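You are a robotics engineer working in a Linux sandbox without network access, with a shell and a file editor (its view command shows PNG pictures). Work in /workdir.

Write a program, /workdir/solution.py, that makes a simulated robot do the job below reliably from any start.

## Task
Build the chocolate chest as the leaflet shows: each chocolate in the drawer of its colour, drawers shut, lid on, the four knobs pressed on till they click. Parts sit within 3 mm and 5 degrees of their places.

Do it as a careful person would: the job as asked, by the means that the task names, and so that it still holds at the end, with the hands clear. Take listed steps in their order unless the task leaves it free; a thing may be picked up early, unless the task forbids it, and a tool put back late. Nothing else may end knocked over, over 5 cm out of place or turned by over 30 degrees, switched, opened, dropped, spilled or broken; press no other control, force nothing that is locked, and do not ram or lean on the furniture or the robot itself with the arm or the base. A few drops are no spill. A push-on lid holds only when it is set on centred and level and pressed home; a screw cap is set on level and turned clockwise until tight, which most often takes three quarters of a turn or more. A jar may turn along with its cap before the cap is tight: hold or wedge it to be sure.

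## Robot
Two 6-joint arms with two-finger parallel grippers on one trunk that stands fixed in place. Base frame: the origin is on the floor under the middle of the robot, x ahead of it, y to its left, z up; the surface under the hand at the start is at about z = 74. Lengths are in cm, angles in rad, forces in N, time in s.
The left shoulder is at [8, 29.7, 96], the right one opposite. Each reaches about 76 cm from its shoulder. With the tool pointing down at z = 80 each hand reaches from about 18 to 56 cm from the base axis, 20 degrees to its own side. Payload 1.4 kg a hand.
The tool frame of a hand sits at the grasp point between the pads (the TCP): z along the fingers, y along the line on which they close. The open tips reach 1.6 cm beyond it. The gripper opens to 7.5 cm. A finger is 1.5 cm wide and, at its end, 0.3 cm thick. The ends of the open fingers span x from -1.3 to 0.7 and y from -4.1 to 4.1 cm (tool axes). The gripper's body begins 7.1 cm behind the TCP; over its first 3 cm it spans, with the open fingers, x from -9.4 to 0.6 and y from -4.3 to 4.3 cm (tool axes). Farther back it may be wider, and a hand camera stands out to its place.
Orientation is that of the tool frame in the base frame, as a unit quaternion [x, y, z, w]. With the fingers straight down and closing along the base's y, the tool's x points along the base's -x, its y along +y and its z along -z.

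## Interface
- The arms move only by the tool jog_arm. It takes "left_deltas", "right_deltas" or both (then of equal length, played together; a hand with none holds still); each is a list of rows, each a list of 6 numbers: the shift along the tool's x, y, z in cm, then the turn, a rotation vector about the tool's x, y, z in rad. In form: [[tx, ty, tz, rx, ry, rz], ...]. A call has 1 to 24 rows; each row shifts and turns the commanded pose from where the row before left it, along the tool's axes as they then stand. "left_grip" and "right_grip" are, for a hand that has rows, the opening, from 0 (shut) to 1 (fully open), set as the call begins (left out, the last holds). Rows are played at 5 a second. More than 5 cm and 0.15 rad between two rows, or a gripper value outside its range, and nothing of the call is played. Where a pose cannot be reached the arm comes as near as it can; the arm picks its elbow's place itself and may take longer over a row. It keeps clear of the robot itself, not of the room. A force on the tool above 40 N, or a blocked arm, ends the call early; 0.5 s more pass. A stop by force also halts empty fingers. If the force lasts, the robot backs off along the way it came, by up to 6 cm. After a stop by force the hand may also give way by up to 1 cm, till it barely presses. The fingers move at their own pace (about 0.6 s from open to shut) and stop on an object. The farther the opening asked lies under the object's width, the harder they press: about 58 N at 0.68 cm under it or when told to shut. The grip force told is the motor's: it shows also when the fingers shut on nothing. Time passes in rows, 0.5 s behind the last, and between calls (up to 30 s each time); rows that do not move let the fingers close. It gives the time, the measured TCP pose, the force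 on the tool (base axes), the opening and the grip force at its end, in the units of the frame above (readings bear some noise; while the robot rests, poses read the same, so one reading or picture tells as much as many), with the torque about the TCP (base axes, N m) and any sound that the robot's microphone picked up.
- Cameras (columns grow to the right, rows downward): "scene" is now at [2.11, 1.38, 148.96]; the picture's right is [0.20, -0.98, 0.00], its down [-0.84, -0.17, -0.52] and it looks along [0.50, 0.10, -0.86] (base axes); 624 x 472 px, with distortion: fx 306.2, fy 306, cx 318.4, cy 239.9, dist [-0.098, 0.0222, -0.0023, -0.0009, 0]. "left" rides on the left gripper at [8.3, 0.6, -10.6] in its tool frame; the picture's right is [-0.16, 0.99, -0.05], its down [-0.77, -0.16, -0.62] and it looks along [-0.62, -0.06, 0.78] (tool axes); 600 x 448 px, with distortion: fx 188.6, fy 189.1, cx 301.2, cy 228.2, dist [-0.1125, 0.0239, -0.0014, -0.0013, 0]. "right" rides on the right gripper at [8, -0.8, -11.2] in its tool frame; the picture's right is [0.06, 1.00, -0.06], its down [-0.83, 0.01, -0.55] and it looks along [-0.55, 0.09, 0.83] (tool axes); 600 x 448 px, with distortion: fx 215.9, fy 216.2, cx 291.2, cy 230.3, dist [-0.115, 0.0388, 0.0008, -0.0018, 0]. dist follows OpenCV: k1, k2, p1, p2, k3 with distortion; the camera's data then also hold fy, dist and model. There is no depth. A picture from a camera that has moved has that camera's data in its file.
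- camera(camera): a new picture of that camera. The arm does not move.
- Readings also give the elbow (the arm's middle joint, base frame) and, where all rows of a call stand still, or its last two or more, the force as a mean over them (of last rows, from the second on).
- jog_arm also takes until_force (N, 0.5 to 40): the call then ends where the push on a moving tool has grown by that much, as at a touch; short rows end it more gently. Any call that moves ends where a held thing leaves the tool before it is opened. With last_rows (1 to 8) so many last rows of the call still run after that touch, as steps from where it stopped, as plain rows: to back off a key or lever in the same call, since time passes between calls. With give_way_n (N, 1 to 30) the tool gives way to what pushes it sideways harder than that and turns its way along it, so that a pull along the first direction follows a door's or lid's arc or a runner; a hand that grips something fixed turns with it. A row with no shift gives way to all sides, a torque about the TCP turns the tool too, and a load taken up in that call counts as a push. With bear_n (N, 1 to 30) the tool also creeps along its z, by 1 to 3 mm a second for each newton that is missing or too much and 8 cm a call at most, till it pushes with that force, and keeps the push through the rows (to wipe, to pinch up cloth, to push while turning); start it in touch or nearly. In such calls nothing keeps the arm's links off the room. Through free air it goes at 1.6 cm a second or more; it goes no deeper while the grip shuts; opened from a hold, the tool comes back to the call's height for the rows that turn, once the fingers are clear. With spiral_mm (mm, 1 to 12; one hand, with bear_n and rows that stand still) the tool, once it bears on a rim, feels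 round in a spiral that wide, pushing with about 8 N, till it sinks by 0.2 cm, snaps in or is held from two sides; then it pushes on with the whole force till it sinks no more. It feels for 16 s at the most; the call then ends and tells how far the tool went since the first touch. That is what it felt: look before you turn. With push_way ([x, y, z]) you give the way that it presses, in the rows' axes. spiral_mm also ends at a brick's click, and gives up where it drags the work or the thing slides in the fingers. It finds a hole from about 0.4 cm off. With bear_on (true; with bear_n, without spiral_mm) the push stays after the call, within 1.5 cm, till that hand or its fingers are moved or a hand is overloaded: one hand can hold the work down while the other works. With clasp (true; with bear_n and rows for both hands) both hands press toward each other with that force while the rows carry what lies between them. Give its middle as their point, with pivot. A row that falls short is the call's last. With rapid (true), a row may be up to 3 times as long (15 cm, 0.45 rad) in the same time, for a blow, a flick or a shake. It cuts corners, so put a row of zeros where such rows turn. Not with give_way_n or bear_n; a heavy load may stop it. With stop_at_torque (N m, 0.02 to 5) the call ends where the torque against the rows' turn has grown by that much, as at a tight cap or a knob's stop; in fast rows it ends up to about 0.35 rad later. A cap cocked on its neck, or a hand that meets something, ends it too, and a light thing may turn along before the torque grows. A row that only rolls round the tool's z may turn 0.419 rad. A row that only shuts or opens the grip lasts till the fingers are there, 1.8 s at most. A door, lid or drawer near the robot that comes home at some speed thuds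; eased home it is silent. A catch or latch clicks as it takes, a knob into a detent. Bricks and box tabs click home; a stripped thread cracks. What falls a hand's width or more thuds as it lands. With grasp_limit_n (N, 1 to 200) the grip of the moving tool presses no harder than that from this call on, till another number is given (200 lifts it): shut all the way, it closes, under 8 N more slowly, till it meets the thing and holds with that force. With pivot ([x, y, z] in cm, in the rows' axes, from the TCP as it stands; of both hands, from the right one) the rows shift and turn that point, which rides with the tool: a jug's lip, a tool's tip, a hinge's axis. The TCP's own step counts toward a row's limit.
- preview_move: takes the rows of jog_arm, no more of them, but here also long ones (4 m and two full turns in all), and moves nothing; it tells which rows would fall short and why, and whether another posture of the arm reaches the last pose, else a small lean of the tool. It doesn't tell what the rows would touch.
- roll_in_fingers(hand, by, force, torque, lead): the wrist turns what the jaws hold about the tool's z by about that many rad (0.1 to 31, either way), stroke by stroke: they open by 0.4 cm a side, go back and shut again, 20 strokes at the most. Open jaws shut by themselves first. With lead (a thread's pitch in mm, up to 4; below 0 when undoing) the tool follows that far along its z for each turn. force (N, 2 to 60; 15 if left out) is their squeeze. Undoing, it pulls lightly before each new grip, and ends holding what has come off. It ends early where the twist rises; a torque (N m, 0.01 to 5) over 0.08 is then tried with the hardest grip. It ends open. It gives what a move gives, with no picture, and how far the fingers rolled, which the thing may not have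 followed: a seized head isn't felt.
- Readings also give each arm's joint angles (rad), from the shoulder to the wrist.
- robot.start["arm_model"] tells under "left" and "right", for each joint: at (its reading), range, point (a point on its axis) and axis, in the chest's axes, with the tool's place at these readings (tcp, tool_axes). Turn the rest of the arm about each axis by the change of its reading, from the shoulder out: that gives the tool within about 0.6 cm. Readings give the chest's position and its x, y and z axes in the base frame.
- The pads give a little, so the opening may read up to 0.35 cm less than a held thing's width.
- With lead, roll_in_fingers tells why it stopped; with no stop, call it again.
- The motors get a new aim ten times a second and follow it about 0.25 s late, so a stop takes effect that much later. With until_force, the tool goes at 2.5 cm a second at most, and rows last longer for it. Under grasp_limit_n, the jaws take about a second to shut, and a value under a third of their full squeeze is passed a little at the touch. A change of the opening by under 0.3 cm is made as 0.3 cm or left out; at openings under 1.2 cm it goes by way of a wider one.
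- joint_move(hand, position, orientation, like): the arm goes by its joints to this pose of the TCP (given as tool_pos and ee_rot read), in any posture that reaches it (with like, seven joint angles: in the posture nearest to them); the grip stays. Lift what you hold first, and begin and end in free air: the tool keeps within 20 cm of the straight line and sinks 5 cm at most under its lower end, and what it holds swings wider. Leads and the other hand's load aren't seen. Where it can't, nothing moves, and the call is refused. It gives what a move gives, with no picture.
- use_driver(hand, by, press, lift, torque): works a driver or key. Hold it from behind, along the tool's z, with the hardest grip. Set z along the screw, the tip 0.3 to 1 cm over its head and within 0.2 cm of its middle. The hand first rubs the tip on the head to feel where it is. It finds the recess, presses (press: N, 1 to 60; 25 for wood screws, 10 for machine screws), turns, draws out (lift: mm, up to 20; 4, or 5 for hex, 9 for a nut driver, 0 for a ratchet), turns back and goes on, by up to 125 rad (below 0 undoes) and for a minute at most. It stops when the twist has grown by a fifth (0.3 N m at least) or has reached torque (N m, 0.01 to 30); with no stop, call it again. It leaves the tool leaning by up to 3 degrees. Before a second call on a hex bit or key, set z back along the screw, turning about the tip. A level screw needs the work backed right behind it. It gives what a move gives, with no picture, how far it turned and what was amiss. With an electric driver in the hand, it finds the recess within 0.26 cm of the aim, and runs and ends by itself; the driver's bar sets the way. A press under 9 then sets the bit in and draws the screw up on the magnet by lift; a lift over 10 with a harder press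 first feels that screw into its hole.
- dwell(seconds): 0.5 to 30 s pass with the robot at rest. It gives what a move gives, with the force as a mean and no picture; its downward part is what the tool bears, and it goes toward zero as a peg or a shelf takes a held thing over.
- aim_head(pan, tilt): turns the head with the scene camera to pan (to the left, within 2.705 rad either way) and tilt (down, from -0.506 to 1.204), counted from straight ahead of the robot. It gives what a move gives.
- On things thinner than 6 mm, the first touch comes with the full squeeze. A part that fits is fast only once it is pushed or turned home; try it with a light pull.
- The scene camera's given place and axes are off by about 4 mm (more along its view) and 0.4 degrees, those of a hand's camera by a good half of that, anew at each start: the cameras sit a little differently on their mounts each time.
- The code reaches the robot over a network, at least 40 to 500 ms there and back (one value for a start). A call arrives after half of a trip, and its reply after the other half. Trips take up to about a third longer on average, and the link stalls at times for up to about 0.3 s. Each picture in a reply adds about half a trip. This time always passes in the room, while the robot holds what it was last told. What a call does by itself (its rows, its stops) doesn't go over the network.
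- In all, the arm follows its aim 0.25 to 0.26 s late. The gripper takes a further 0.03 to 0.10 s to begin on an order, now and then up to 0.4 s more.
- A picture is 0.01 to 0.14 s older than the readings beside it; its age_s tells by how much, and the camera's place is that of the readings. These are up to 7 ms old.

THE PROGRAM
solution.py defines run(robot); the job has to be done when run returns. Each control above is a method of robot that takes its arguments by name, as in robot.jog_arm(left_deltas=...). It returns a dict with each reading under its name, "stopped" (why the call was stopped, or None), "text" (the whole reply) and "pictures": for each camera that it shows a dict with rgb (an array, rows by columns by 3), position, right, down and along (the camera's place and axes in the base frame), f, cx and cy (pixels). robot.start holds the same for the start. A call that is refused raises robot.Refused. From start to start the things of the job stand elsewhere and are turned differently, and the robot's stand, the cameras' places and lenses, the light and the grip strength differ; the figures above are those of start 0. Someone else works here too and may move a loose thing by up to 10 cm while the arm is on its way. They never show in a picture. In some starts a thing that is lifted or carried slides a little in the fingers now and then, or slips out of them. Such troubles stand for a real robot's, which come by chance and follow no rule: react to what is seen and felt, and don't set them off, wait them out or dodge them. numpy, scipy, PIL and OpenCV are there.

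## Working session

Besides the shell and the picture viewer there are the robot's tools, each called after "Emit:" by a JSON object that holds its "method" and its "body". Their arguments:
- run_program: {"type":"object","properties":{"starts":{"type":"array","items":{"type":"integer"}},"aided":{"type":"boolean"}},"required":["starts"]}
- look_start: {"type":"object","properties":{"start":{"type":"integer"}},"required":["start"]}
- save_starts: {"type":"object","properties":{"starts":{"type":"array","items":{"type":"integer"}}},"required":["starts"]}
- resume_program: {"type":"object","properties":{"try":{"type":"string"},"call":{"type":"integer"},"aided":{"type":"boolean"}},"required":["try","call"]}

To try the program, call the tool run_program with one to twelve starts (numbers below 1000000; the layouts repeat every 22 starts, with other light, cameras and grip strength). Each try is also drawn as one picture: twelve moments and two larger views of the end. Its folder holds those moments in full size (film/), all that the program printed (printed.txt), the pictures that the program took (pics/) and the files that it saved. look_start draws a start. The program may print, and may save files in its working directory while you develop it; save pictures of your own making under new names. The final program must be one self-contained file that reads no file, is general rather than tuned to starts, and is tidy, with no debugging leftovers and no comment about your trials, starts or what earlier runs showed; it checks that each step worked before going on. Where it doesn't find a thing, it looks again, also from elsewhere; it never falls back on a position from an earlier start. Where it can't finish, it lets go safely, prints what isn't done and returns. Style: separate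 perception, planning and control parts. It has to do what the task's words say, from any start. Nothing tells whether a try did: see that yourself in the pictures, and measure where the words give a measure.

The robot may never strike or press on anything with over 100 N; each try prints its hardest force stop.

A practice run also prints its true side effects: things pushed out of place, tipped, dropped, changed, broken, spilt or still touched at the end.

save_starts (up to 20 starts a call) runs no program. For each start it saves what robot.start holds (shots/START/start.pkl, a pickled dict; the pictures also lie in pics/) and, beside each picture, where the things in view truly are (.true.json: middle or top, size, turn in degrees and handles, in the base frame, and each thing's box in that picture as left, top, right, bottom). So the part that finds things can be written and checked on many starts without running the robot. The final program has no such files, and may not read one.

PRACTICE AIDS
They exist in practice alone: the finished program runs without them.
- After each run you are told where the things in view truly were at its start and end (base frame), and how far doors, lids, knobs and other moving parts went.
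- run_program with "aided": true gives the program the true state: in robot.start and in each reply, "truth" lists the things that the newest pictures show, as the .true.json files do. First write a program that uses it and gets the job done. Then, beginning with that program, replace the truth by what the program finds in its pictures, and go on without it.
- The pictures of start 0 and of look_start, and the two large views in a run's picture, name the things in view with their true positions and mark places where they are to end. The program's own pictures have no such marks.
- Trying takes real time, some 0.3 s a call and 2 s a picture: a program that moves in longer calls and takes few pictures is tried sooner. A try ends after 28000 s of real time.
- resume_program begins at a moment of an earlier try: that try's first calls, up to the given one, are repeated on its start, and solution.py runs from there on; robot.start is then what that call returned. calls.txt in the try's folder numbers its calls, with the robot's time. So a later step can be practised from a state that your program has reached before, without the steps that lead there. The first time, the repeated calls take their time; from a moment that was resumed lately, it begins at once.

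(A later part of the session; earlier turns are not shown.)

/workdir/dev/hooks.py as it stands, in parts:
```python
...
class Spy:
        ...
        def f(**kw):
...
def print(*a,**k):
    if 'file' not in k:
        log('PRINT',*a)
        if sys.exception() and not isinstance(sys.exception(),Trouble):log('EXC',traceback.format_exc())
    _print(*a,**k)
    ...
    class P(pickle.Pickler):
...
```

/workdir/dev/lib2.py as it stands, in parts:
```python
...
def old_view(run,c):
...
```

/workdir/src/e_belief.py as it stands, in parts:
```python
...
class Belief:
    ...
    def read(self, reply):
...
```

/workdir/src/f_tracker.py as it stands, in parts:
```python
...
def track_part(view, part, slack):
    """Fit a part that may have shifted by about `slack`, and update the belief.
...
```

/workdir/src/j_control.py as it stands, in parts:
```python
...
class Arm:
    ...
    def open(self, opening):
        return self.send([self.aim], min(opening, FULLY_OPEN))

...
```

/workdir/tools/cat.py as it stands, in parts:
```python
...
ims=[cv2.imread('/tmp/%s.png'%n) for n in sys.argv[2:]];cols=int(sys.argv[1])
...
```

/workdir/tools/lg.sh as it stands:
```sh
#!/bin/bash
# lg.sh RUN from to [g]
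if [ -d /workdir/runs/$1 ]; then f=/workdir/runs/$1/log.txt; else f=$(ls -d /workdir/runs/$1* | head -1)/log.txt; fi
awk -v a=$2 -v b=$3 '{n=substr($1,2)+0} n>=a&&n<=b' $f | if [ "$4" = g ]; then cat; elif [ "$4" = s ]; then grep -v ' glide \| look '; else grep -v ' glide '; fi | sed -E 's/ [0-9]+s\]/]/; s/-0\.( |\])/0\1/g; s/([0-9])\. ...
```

```bash
cd /workdir && tools/lg.sh 045_start28 107 127 | cut -c1-170; python3 tools/ov.py 045_start28 1.5 440 3 110 112 124; grep -n "def confirms" -A16 src/*.py; grep -n "self.good" -B12 -A3 src/f_tracker.py | sed -n 1,70p
```

```text
[107] look r [0 0.2 0 0.1 0.1 0] 5 | knob 1 0.85 0.99 1.00 [-0.8 -0.2 0 0 0 0]
[107] PICK carcass right wall [-3 3.66 7.9] 42 0 at [54.3 -3.9 0] -173 up [0 0 1]
[112] look r [0.8 0.4 0.4 -0.1 0 0.1] 2 | carcass 0 0.33 0.84 1.00 [0 -0.1 0 0 0 0]
[112] FIND carcass False 0s true (0.7, -174.0, 0)
[112] PRINT Setback: the carcass is not where it was.
[116] SURVEY missing ['carcass'] wall [-0.13 -0.99 0 58.95] off []
[117] SURVEY missing ['carcass'] wall [-0.13 -0.99 0 58.95] off []
[117] LOOKAT [60 -6 76]
[121] look r [-0.3 0.5 0.4 -0.3 0 -0.1] 5
[121] FIND carcass True 1.65 [54.3 -3.9 0] -173 up [0 0 1] 001:1.88 1s true (0.7, -174.0, 0)
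[121] LOOKAT [54 -4 79]
[124] look r [-0.6 0 0 0 0 -0.2] 4 | carcass 1 0.84 0.88 1.00 [0.3 0 0 0 0 0]
[124] FIND carcass True 1.66 [54.3 -3.9 0] -173 up [0 0 1] 001:1.88 7s true (0.7, -174.0, 0)
[124] PICK carcass right wall [-3 3.66 7.9] 42 0 at [54.3 -3.9 0] -173 up [0 0 1]
[127] look r [0.5 0.1 0.1 0 0 0.1] 2 | carcass 0 0.42 0.75 1.00 [0 0 0 0 0 0]
[127] FIND carcass False 001:1.88 0s true (0.7, -174.0, 0)
[127] PRINT Setback: the carcass is not where it was.
src/f_tracker.py:45:    def confirms(self, part):
src/f_tracker.py-46-        return part in self.fits and self.fits[part].good
src/f_tracker.py-47-
src/f_tracker.py-48-    def denies(self, part):
src/f_tracker.py-49-        return part in self.fits and not self.fits[part].good and self.fits[part].shown > 0.35
src/f_tracker.py-50-
src/f_tracker.py-51-
src/f_tracker.py-52-def may_hide(body, other_body):
src/f_tracker.py-53-    (a, near), (b, far) = ((apply(T, s.middle * k), s.radius * k) for s, T, k in (body, other_body))
src/f_tracker.py-54-    cones = sum(math.asin(r / norm(c)) if r < norm(c) else math.pi for c, r in ((a, near), (b, far)))
src/f_tracker.py-55-    return math.acos(np.clip(unit(a) @ unit(b), -1, 1)) < cones + 0.1
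src/f_tracker.py-56-
src/f_tracker.py-57-
src/f_tracker.py-58-class Fit:
src/f_tracker.py-59-    """Fits one body to a view. `spread` is the covariance of its twist and growth."""
src/f_tracker.py-60-
src/f_tracker.py-61-    def __init__(self, view, body, others, spread, search=True):
54-    cones = sum(math.asin(r / norm(c)) if r < norm(c) else math.pi for c, r in ((a, near), (b, far)))
55-    return math.acos(np.clip(unit(a) @ unit(b), -1, 1)) < cones + 0.1
56-
57-
58-class Fit:
59-    """Fits one body to a view. `spread` is the covariance of its twist and growth."""
60-
61-    def __init__(self, view, body, others, spread, search=True):
62-        self.view, self.body, self.spread = view, body, spread
63-        self.others = [b for b in others if may_hide(body, b)]
64-        self.mat = inv(view.camera()[0]) @ pose(Z * (view.belief.table + MAT))
65-        self.change = np.zeros(7)
66:        self.good, self.support, self.fill, self.shown, self.surface = False, 0.0, 0.0, 0.0, None
67-        if not self.trace():
68-            return
69-        doubt = self.doubt() * search
--
142-        high = np.minimum(stage.high[:count].max(axis=0), np.add(stage.lens.size, 200))
143-        pixels = low + (high - low) * (np.mgrid[:18, :18].reshape(2, -1).T + 0.5) / 18
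144-        shown = stage.cast(pixels)[1]
145-        own = (stage.body[shown] == 0) & lookup(stage.lens.valid, pixels)
146-        alone = Stage(stage.lens, stage.placed[:1], self.mat).cast(pixels)[1] >= 0
147-        colours = stage.colours[shown[own]]
148-        fit = likeness(lookup(self.view.hsv, pixels[own]), colours)
149-        self.fill = (fit * TELLING[colours]).sum() / max(TELLING[colours].sum(), 1e-6)
150-        self.fill = min(1.0, self.fill + 0.15 * self.body[0].is_round.all())
151-        self.shown, self.surface = own.sum() / max(alone.sum(), 1), pixels[own]
152-        sure = np.where(self.outline.polarity == 0, 1.0, 0.3)
153-        self.support = (self.matched * sure).sum() / sure.sum()
154:        self.good = self.support > 0.45 and self.fill > 0.5 and self.support + self.fill > 1.2
155-
156-    def mottle(self):
157-        """Share of the flat outer faces that is much darker or lighter than the rest of its face."""
--
160-        points = stage.lens.rays(self.surface) * depth[:, None] - apply(T, shape.middle * scale)
161-        height = np.sum(points * normals, axis=1)
162-        faces = np.unique(np.c_[stage.colours[shown], normals, height].round(2), axis=0,
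163-                          return_inverse=True)[1].ravel()
164-        light = np.log(lookup(self.view.hsv, self.surface)[:, 2] + 10)
165-        usual = np.array([np.median(light[faces == face]) for face in range(faces.max() + 1)])
166-        odd = ramp(abs(light - usual[faces]), 0.1, 0.3)
167-        return np.mean(odd * (height > 0) * ~shape.is_round[shown])
168-
169-    @cached_property
170-    def merit(self):
171-        """From 0 to 2. Round things look much alike from all sides, so there the bar is higher."""
172:        if not self.good:
173-            return 0.0
174-        if not self.body[0].is_round.all():
175-            return self.support + self.fill - self.mottle()Traceback (most recent call last):
  File "/workdir/tools/ov.py", line 8, in <module>
    d=pickle.load(open(run+'/ov/%03d.pkl'%c,'rb'));cam,gain,told,mat,gap,items=d[:6]
                  ~~~~^^^^^^^^^^^^^^^^^^^^^^^^^^^
FileNotFoundError: [Errno 2] No such file or directory: '/workdir/runs/045_start28/ov/110.pkl'
```

View /tmp/ov.png

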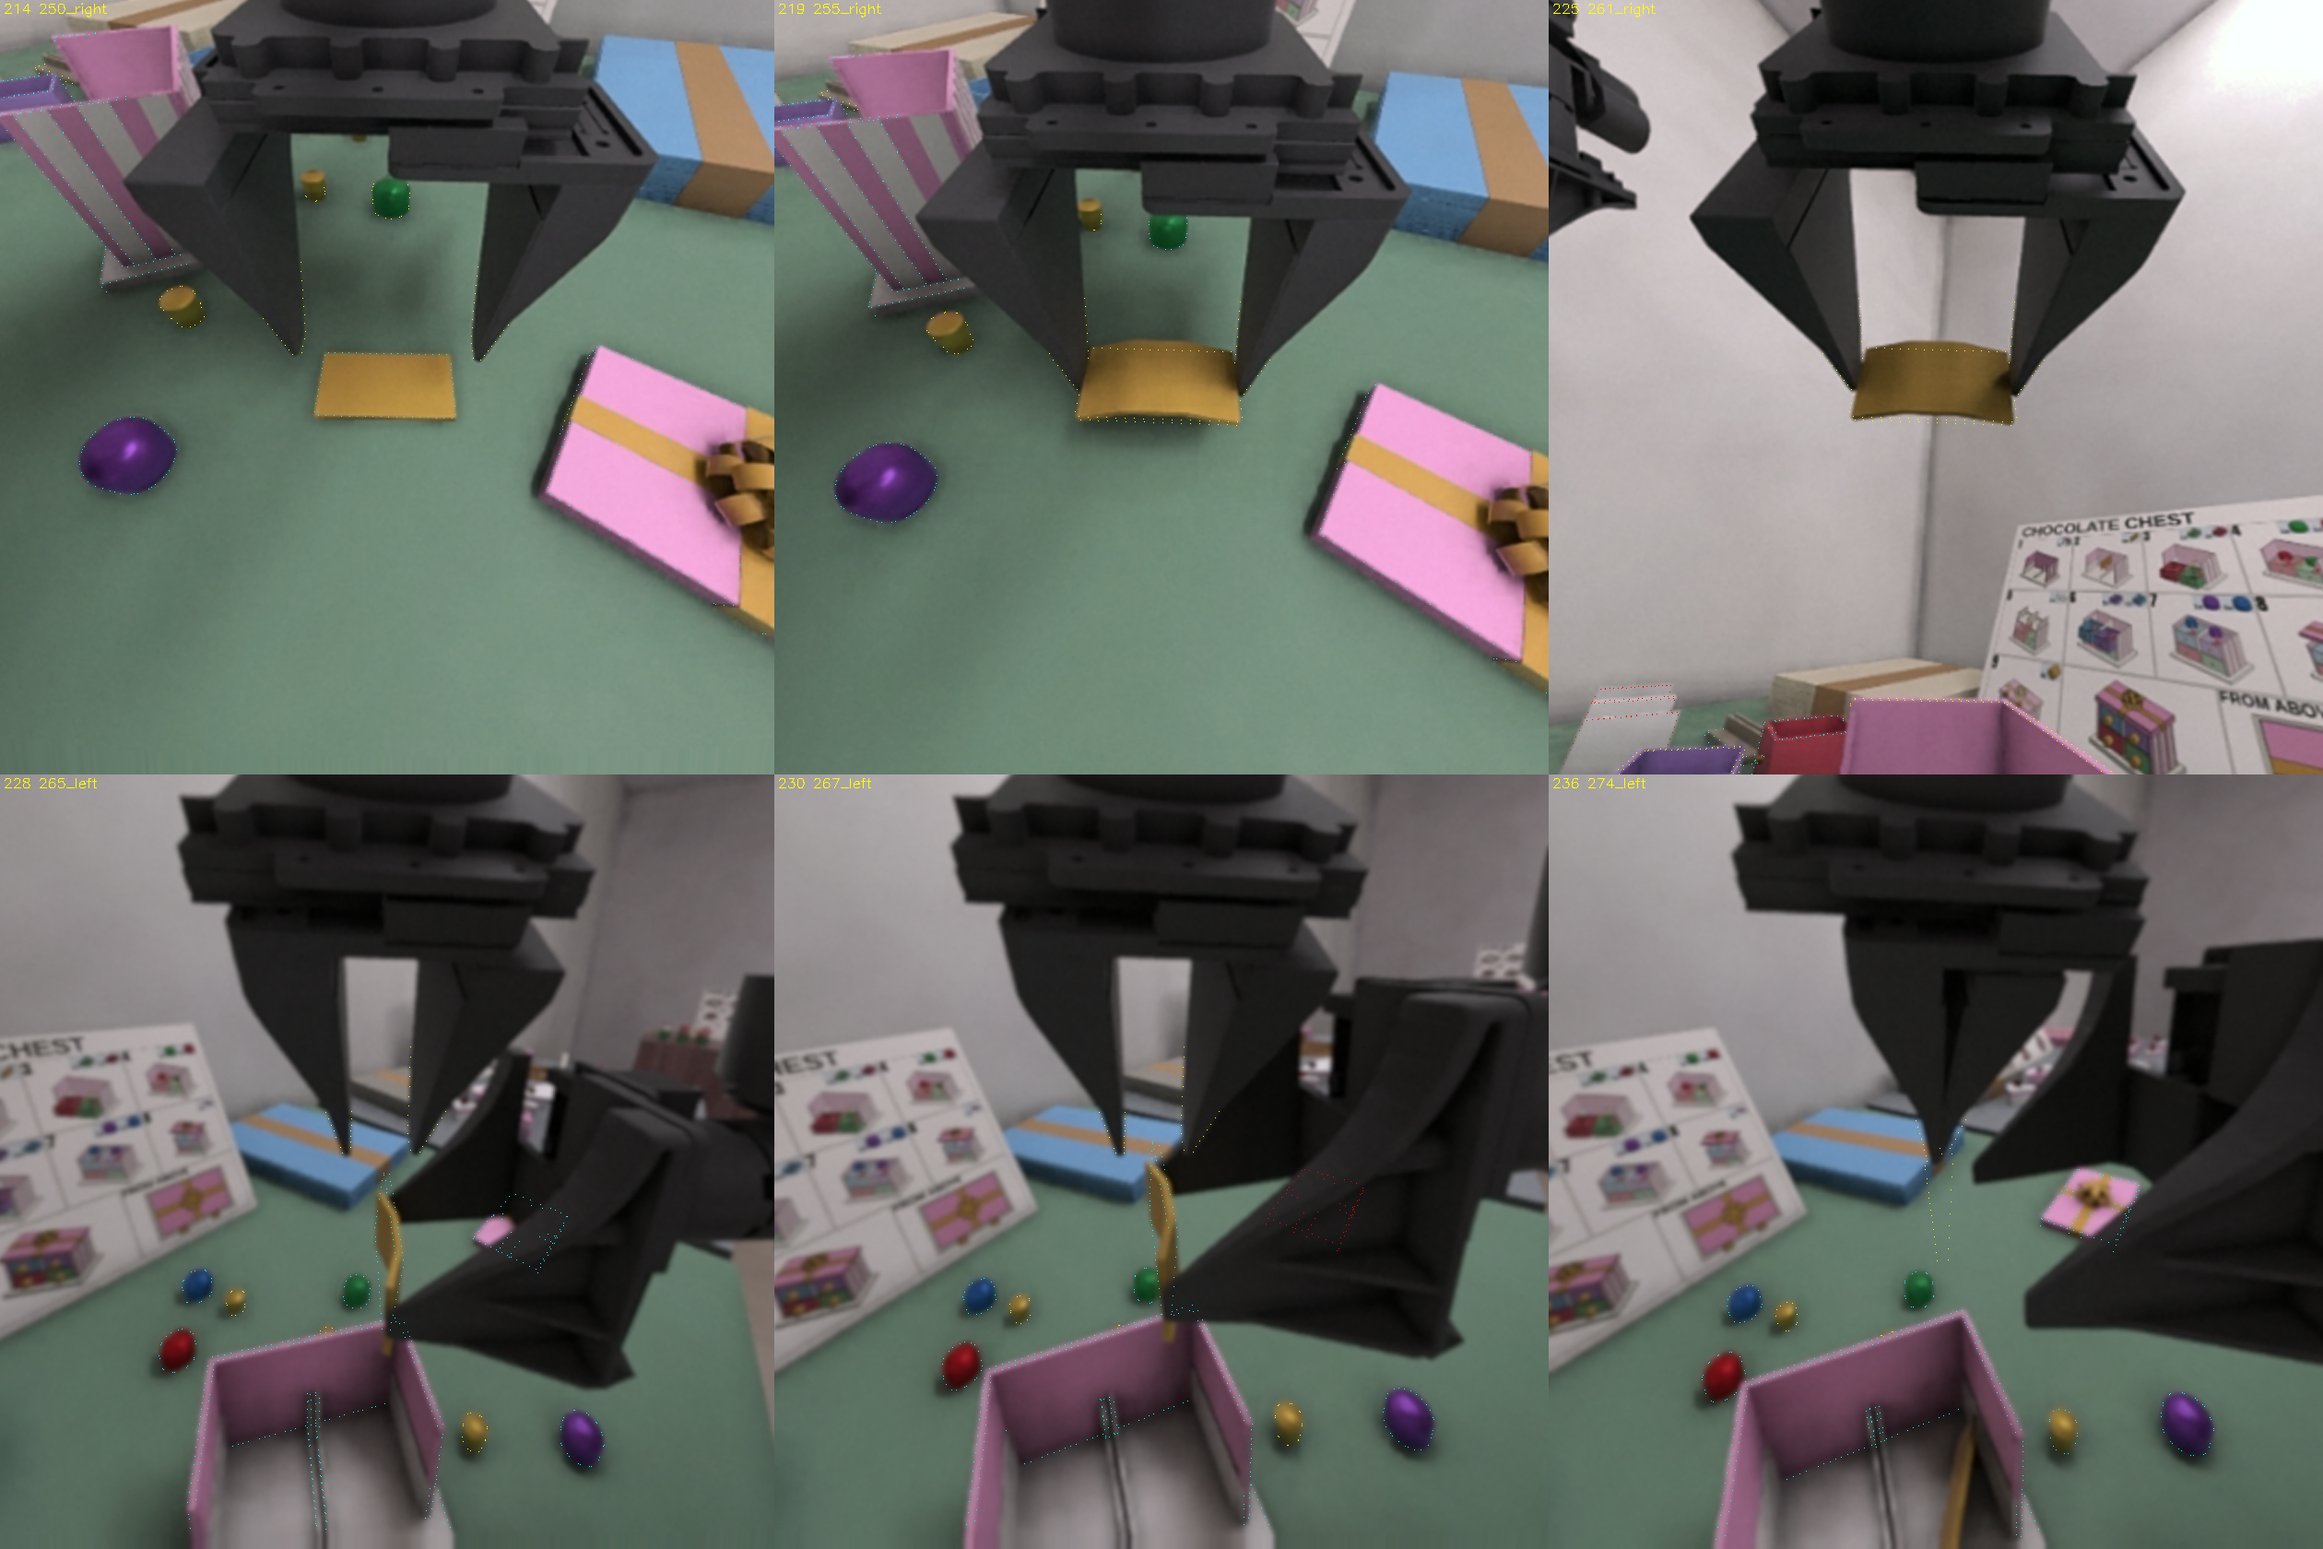

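```bash
cd /workdir && python3 tools/ov.py 045_start28 1.6 440 2 112 127 && sed -n 66,141p src/f_tracker.py; grep -n "def outline" -A62 src/d_picture.py
```

```text
        self.good, self.support, self.fill, self.shown, self.surface = False, 0.0, 0.0, 0.0, None
        if not self.trace():
            return
        doubt = self.doubt() * search
        if doubt > 2.0:
            self.lock_on(doubt)
            if not self.trace():
                return
        if doubt > 1.0:
            self.snap(5)
            self.snap(4)
            if not self.trace():
                return
        self.snap(3)
        self.snap(2)
        self.judge()

    def placed(self):
        shape, T, scale = self.body
        return shape, twist(self.change[:6]) @ T, scale * (1 + self.change[6])

    def trace(self):
        shape, T, _ = self.placed()
        lens = self.view.lens
        self.zoom = lens.f / max(norm(apply(T, shape.middle)), 8.0)
        self.stage = Stage(lens, [self.placed()] + self.others, self.mat)
        self.outline = self.stage.outline(0, np.clip(self.zoom * shape.radius / 20, 1.2, 5.0))
        self.traced_at = self.change.copy()
        self.motion = pixel_jacobian(lens, self.outline.points, T[:3, 3])
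        self.across = np.einsum("ni,nik->nk", self.outline.normals, self.motion)
        return len(self.across) >= 8

    def doubt(self):
        return math.sqrt(np.mean(np.sum(self.across @ self.spread * self.across, axis=1)))

    def lock_on(self, doubt):
        """A random search, from blurred to sharp, for the pose that puts the colours right."""
        pick = slice(None, None, len(self.across) // 90 + 1)
        o, rng = self.outline, np.random.default_rng(0)
        top = int(np.clip(math.log2(min(doubt, self.zoom * self.body[0].radius / 2)), 1, 4))
        spread, prior = self.spread * 2, np.linalg.pinv(self.spread, hermitian=True)
        for level in np.round(np.linspace(top, 0, 6)).astype(int):
            values, vectors = np.linalg.eigh(spread)
            trials = self.change + rng.normal(size=(300, 7)) * np.sqrt(abs(values)) @ vectors.T
            pixels = (o.pixels[pick] + np.einsum("nik,mk->mni", self.motion[pick], trials))
            pixels, score = pixels / 2 ** level, 0
            for colour in np.unique([o.before[pick], o.after[pick]]):
                sign = (o.after[pick] == colour) * 1.0 - (o.before[pick] == colour)
                if TELLING[colour] and sign.any():
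                    step, at = (o.normals[pick] * sign[:, None])[sign != 0] * 1.2, pixels[:, sign != 0]
                    chart = self.view.colour_map(colour, level)
                    score = score + TELLING[colour] * (sample(chart, at + step)
                                                       - 0.8 * sample(chart, at - step)).sum(axis=1)
            score = score / pixels.shape[1] - 0.002 * np.sum(trials @ prior * trials, axis=1)
            best = trials[np.argsort(-score)[:24]]
            self.change, spread = best[:10].mean(axis=0), np.cov(best.T) + 0.08 * spread

    def snap(self, reach):
        """Pull the outline onto the nearest fitting edges."""
        moved = SimpleNamespace(**vars(self.outline))
        moved.pixels = moved.pixels + self.motion @ (self.change - self.traced_at)
        offsets, quality = match_edges(self.view.image, moved, reach)
        J, aim = self.across, offsets + self.across @ self.change
        weight = min(1.0, 1.5 / math.sqrt(len(J))) / (0.4 ** 2 + (0.02 * self.zoom) ** 2)
        for width in (reach * 0.7, reach * 0.5, reach * 0.4, reach * 0.4):
            w = weight * quality / (1 + ((aim - J @ self.change) / width) ** 2) ** 2
            self.information, self.pull = J.T * w @ J, J.T * w @ aim
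            self.change = self.spread @ np.linalg.solve(
                np.eye(7) + self.information @ self.spread, self.pull)
        self.misses = np.where(quality > 0.25, aim - J @ self.change, np.inf)
        self.matched = abs(self.misses) < 0.8 + 0.02 * self.zoom

    def judge(self):
        """Share of the edges found, share of the surface in the right colour, share unhidden."""
        stage, count = self.stage, len(self.body[0].solids)
        low = np.maximum(stage.low[:count].min(axis=0), -200)
190:    def outline(self, index, spacing=3.0):
191-        """The visible edge points of a body, with what is to be seen on either side."""
192-        shape = self.placed[index][0]
193-        points, normals, owner = self.edge_points(index, spacing)
194-        pixels, own = self.lens.project(points), owner + self.first[index]
195-        is_round = shape.is_round[owner]
196-        steps = np.array([-3.5, -1.7, -0.25, 0.25, 1.7, 3.5])
197-        probes = pixels + steps[:, None, None] * normals
198-        depth, shown, facing = (a.reshape(6, len(points), *a.shape[1:]) for a in self.cast(
199-            probes.reshape(-1, 2), np.tile(np.where(is_round, own, -1), 6)))
200-        visible = self.cast(pixels, np.where(is_round, own, -1))[0] > points[:, 2] - 0.04
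201-        shown[:3, is_round] = own[is_round]
202-        colours = self.colours[shown]
203-        same = colours[2] == colours[3]
204-        brighter = (facing[3] - facing[2]) @ self.up * (colours[2] != COLOUR["black"])
205-        foreign = (colours == COLOUR["black"]) & (self.body[shown] != index)
206-        hidden = (foreign | (colours == COLOUR["unknown"])).any(axis=0)
207-        foil = is_round & (colours[1] == colours[4]) & (colours[1] != COLOUR["gold"])
208-        keep = (visible & ~hidden & (shown[2:4] == own).any(axis=0)
209-                & (~same | foil | (abs(brighter) > 0.5) & ~is_round))
210-        keep &= same | (colours[1] != colours[4]) | (abs(brighter) > 0.5)
211-        return SimpleNamespace(points=points[keep], pixels=pixels[keep], normals=normals[keep],
212-                               before=colours[1][keep], after=colours[4][keep], foil=foil[keep],
213-                               polarity=(np.sign(brighter) * (same & ~foil))[keep])
214-
215-
216-def match_edges(image, outline, reach):
217-    """For each outline point: how far along its normal the edge lies, and how sure that is."""
218-    count = len(outline.pixels)
219-    steps = np.arange(-2 * reach - 4, 2 * reach + 5) / 2
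220-    line = outline.pixels[:, None] + steps[:, None] * outline.normals[:, None]
221-    along = (outline.normals[:, ::-1] * [1.2, -1.2])[:, None]
222-    profile = (sample(image, line - along) + sample(image, line) + sample(image, line + along)) / 3
223-    change = profile[:, 4:-2] - profile[:, 2:-4]
224-    strength = norm(change, axis=2)
225-    left, middle, right = strength[:, :-2], strength[:, 1:-1], strength[:, 2:]
226-    hsv = to_hsv(profile)
227-    before = likeness(hsv, outline.before[:, None])
228-    after = likeness(hsv, outline.after[:, None])
229-    fades = np.where(outline.before[:, None] == COLOUR["table"], 0, before[:, :-8] - before[:, 8:])
230-    grows = np.where(outline.after[:, None] == COLOUR["table"], 0, after[:, 8:] - after[:, :-8])
231-    fit = np.where((outline.before == outline.after)[:, None],
232-                   np.maximum(before[:, :-8], after[:, 8:]), np.maximum(fades, grows))
233-    if outline.foil.any():
234-        vivid = vividness(hsv[outline.foil])
235-        vivid = before[outline.foil] * ramp(vivid - np.percentile(vivid[:, -1], 60), 0.0, 0.13)
236-        fit[outline.foil] = vivid[:, :-8] - vivid[:, 8:]
237-    agrees = change[:, 1:-1].sum(axis=2) * outline.polarity[:, None] >= 0
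238-    contrast = middle / (hsv[:, 4:-4, 2] + 30)
239-    quality = (ramp(fit, 0.05, 0.6) * ramp(contrast, 0.02, 0.10) * agrees
240-               * (middle >= left) * (middle > right))
241-    offsets = steps[4:-4]
242-    best = (quality * np.sqrt(middle) * np.exp(-(offsets / reach) ** 2)).argmax(axis=1)
243-    pick = np.arange(count), best
244-    bend = np.minimum(left[pick] - 2 * middle[pick] + right[pick], -1e-6)
245-    return offsets[best] + np.clip((left[pick] - right[pick]) / bend, -1, 1) / 4, quality[pick]
246-
247-
248-def pixel_jacobian(lens, points, origin):
249-    """How pixels move with a twist in the camera's frame, and with growth about `origin`."""
250-    x, y, z = points.T
251-    zero = np.zeros_like(z)
252-    shift = lens.f * np.stack([np.c_[1 / z, zero, -x / z ** 2], np.c_[zero, 1 / z, -y / z ** 2]], 1)
```

View /tmp/ov.png

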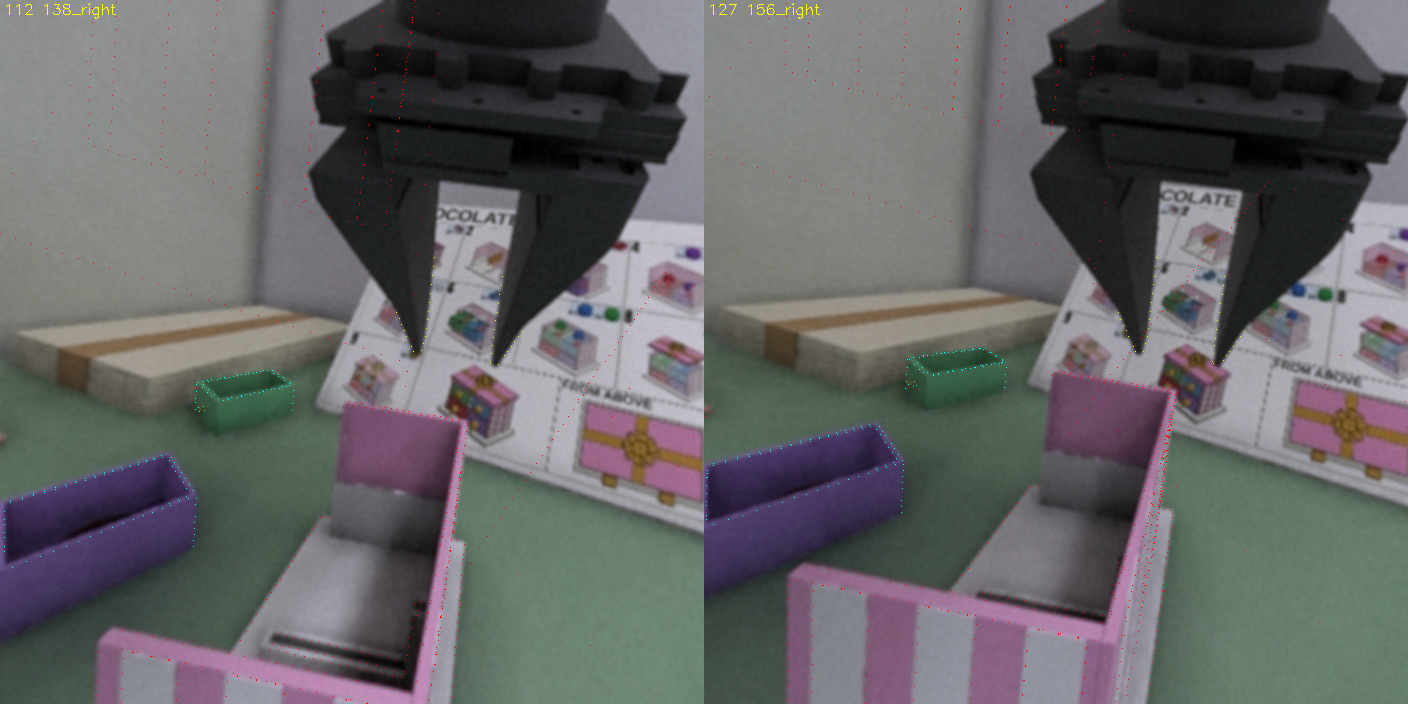

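```bash
cd /workdir && cat > /tmp/m.py <<'E'
exec(open('/workdir/dev/lib2.py').read())
run=sys.argv[1];ims=[]
for c in sys.argv[3:]:
    v=old_view(run,int(c));p=v.P[sys.argv[2]];v.focus=[p];track_part(v,p,0.08);f=v.fits[p];o=f.outline
    print(c,len(o.pixels),round(f.support,2),round(f.fill,2))
    im=cv2.resize(np.clip(v.image,0,255).astype('u1')[...,::-1],None,fx=2,fy=2)
    for x,m,pl in zip(o.pixels+f.motion@(f.change-f.traced_at),f.matched,o.polarity):cv2.circle(im,tuple((x*2+.5).round().astype(int).tolist()),1,(0,255,0) if m else (0,0,255) if pl==0 else (0,255,255),-1)
    lo=np.maximum(o.pixels.min(0)*2-20,0).astype(int);hi=(o.pixels.max(0)*2+20).astype(int);im=im[lo[1]:hi[1],lo[0]:hi[0]][::-1,::-1]
    ims.append(cv2.resize(im,None,fx=700/im.shape[0],fy=700/im.shape[0],interpolation=cv2.INTER_AREA)[:699])
cv2.imwrite('/tmp/m.png',np.hstack(ims))
E
python3 /tmp/m.py 045_start28 carcass 112 127; grep -n "def edge_points" -A28 src/d_picture.py
```

```text
112 668 0.31 0.84
127 688 0.42 0.75
165:    def edge_points(self, index, spacing):
166-        """Points on a body's edges and round outlines, with their normals in the picture."""
167-        shape, T, scale = self.placed[index]
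168-        keep = shape.traced[shape.owner]
169-        points = self.above_mat(apply(T, shape.points[keep] * scale))
170-        run = (self.lens.project(points + 0.35 * shape.tangents[keep] @ T[:3, :3].T)
171-               - self.lens.project(points))
172-        owner = shape.owner[keep]
173-        for k in np.nonzero(shape.is_round & shape.traced)[0]:
174-            corners = self.above_mat(apply(T, shape.solids[k].corners * scale))
175-            if corners[:, 2].min() < NEAR:
176-                continue
177-            rim = corners[cv2.convexHull(self.lens.project(corners).astype("f4"),
178-                                         returnPoints=False)[:, 0]]
179-            ahead = np.roll(rim, -1, axis=0)
180-            for share in (0.25, 0.75):
181-                points = np.vstack([points, rim + share * (ahead - rim)])
182-                run = np.vstack([run, (self.lens.project(ahead) - self.lens.project(rim)) / 2])
183-                owner = np.append(owner, np.full(len(rim), k))
184-        seen = self.lens.sees(points)
185-        travelled = np.cumsum(np.minimum(norm(run, axis=1), spacing) * seen) / spacing
186-        keep = np.diff(np.floor(travelled + 0.5), prepend=0) > 0
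187-        run = unit(run[keep])
188-        return points[keep], np.c_[run[:, 1], -run[:, 0]], owner[keep]
189-
190-    def outline(self, index, spacing=3.0):
191-        """The visible edge points of a body, with what is to be seen on either side."""
192-        shape = self.placed[index][0]
193-        points, normals, owner = self.edge_points(index, spacing)
```

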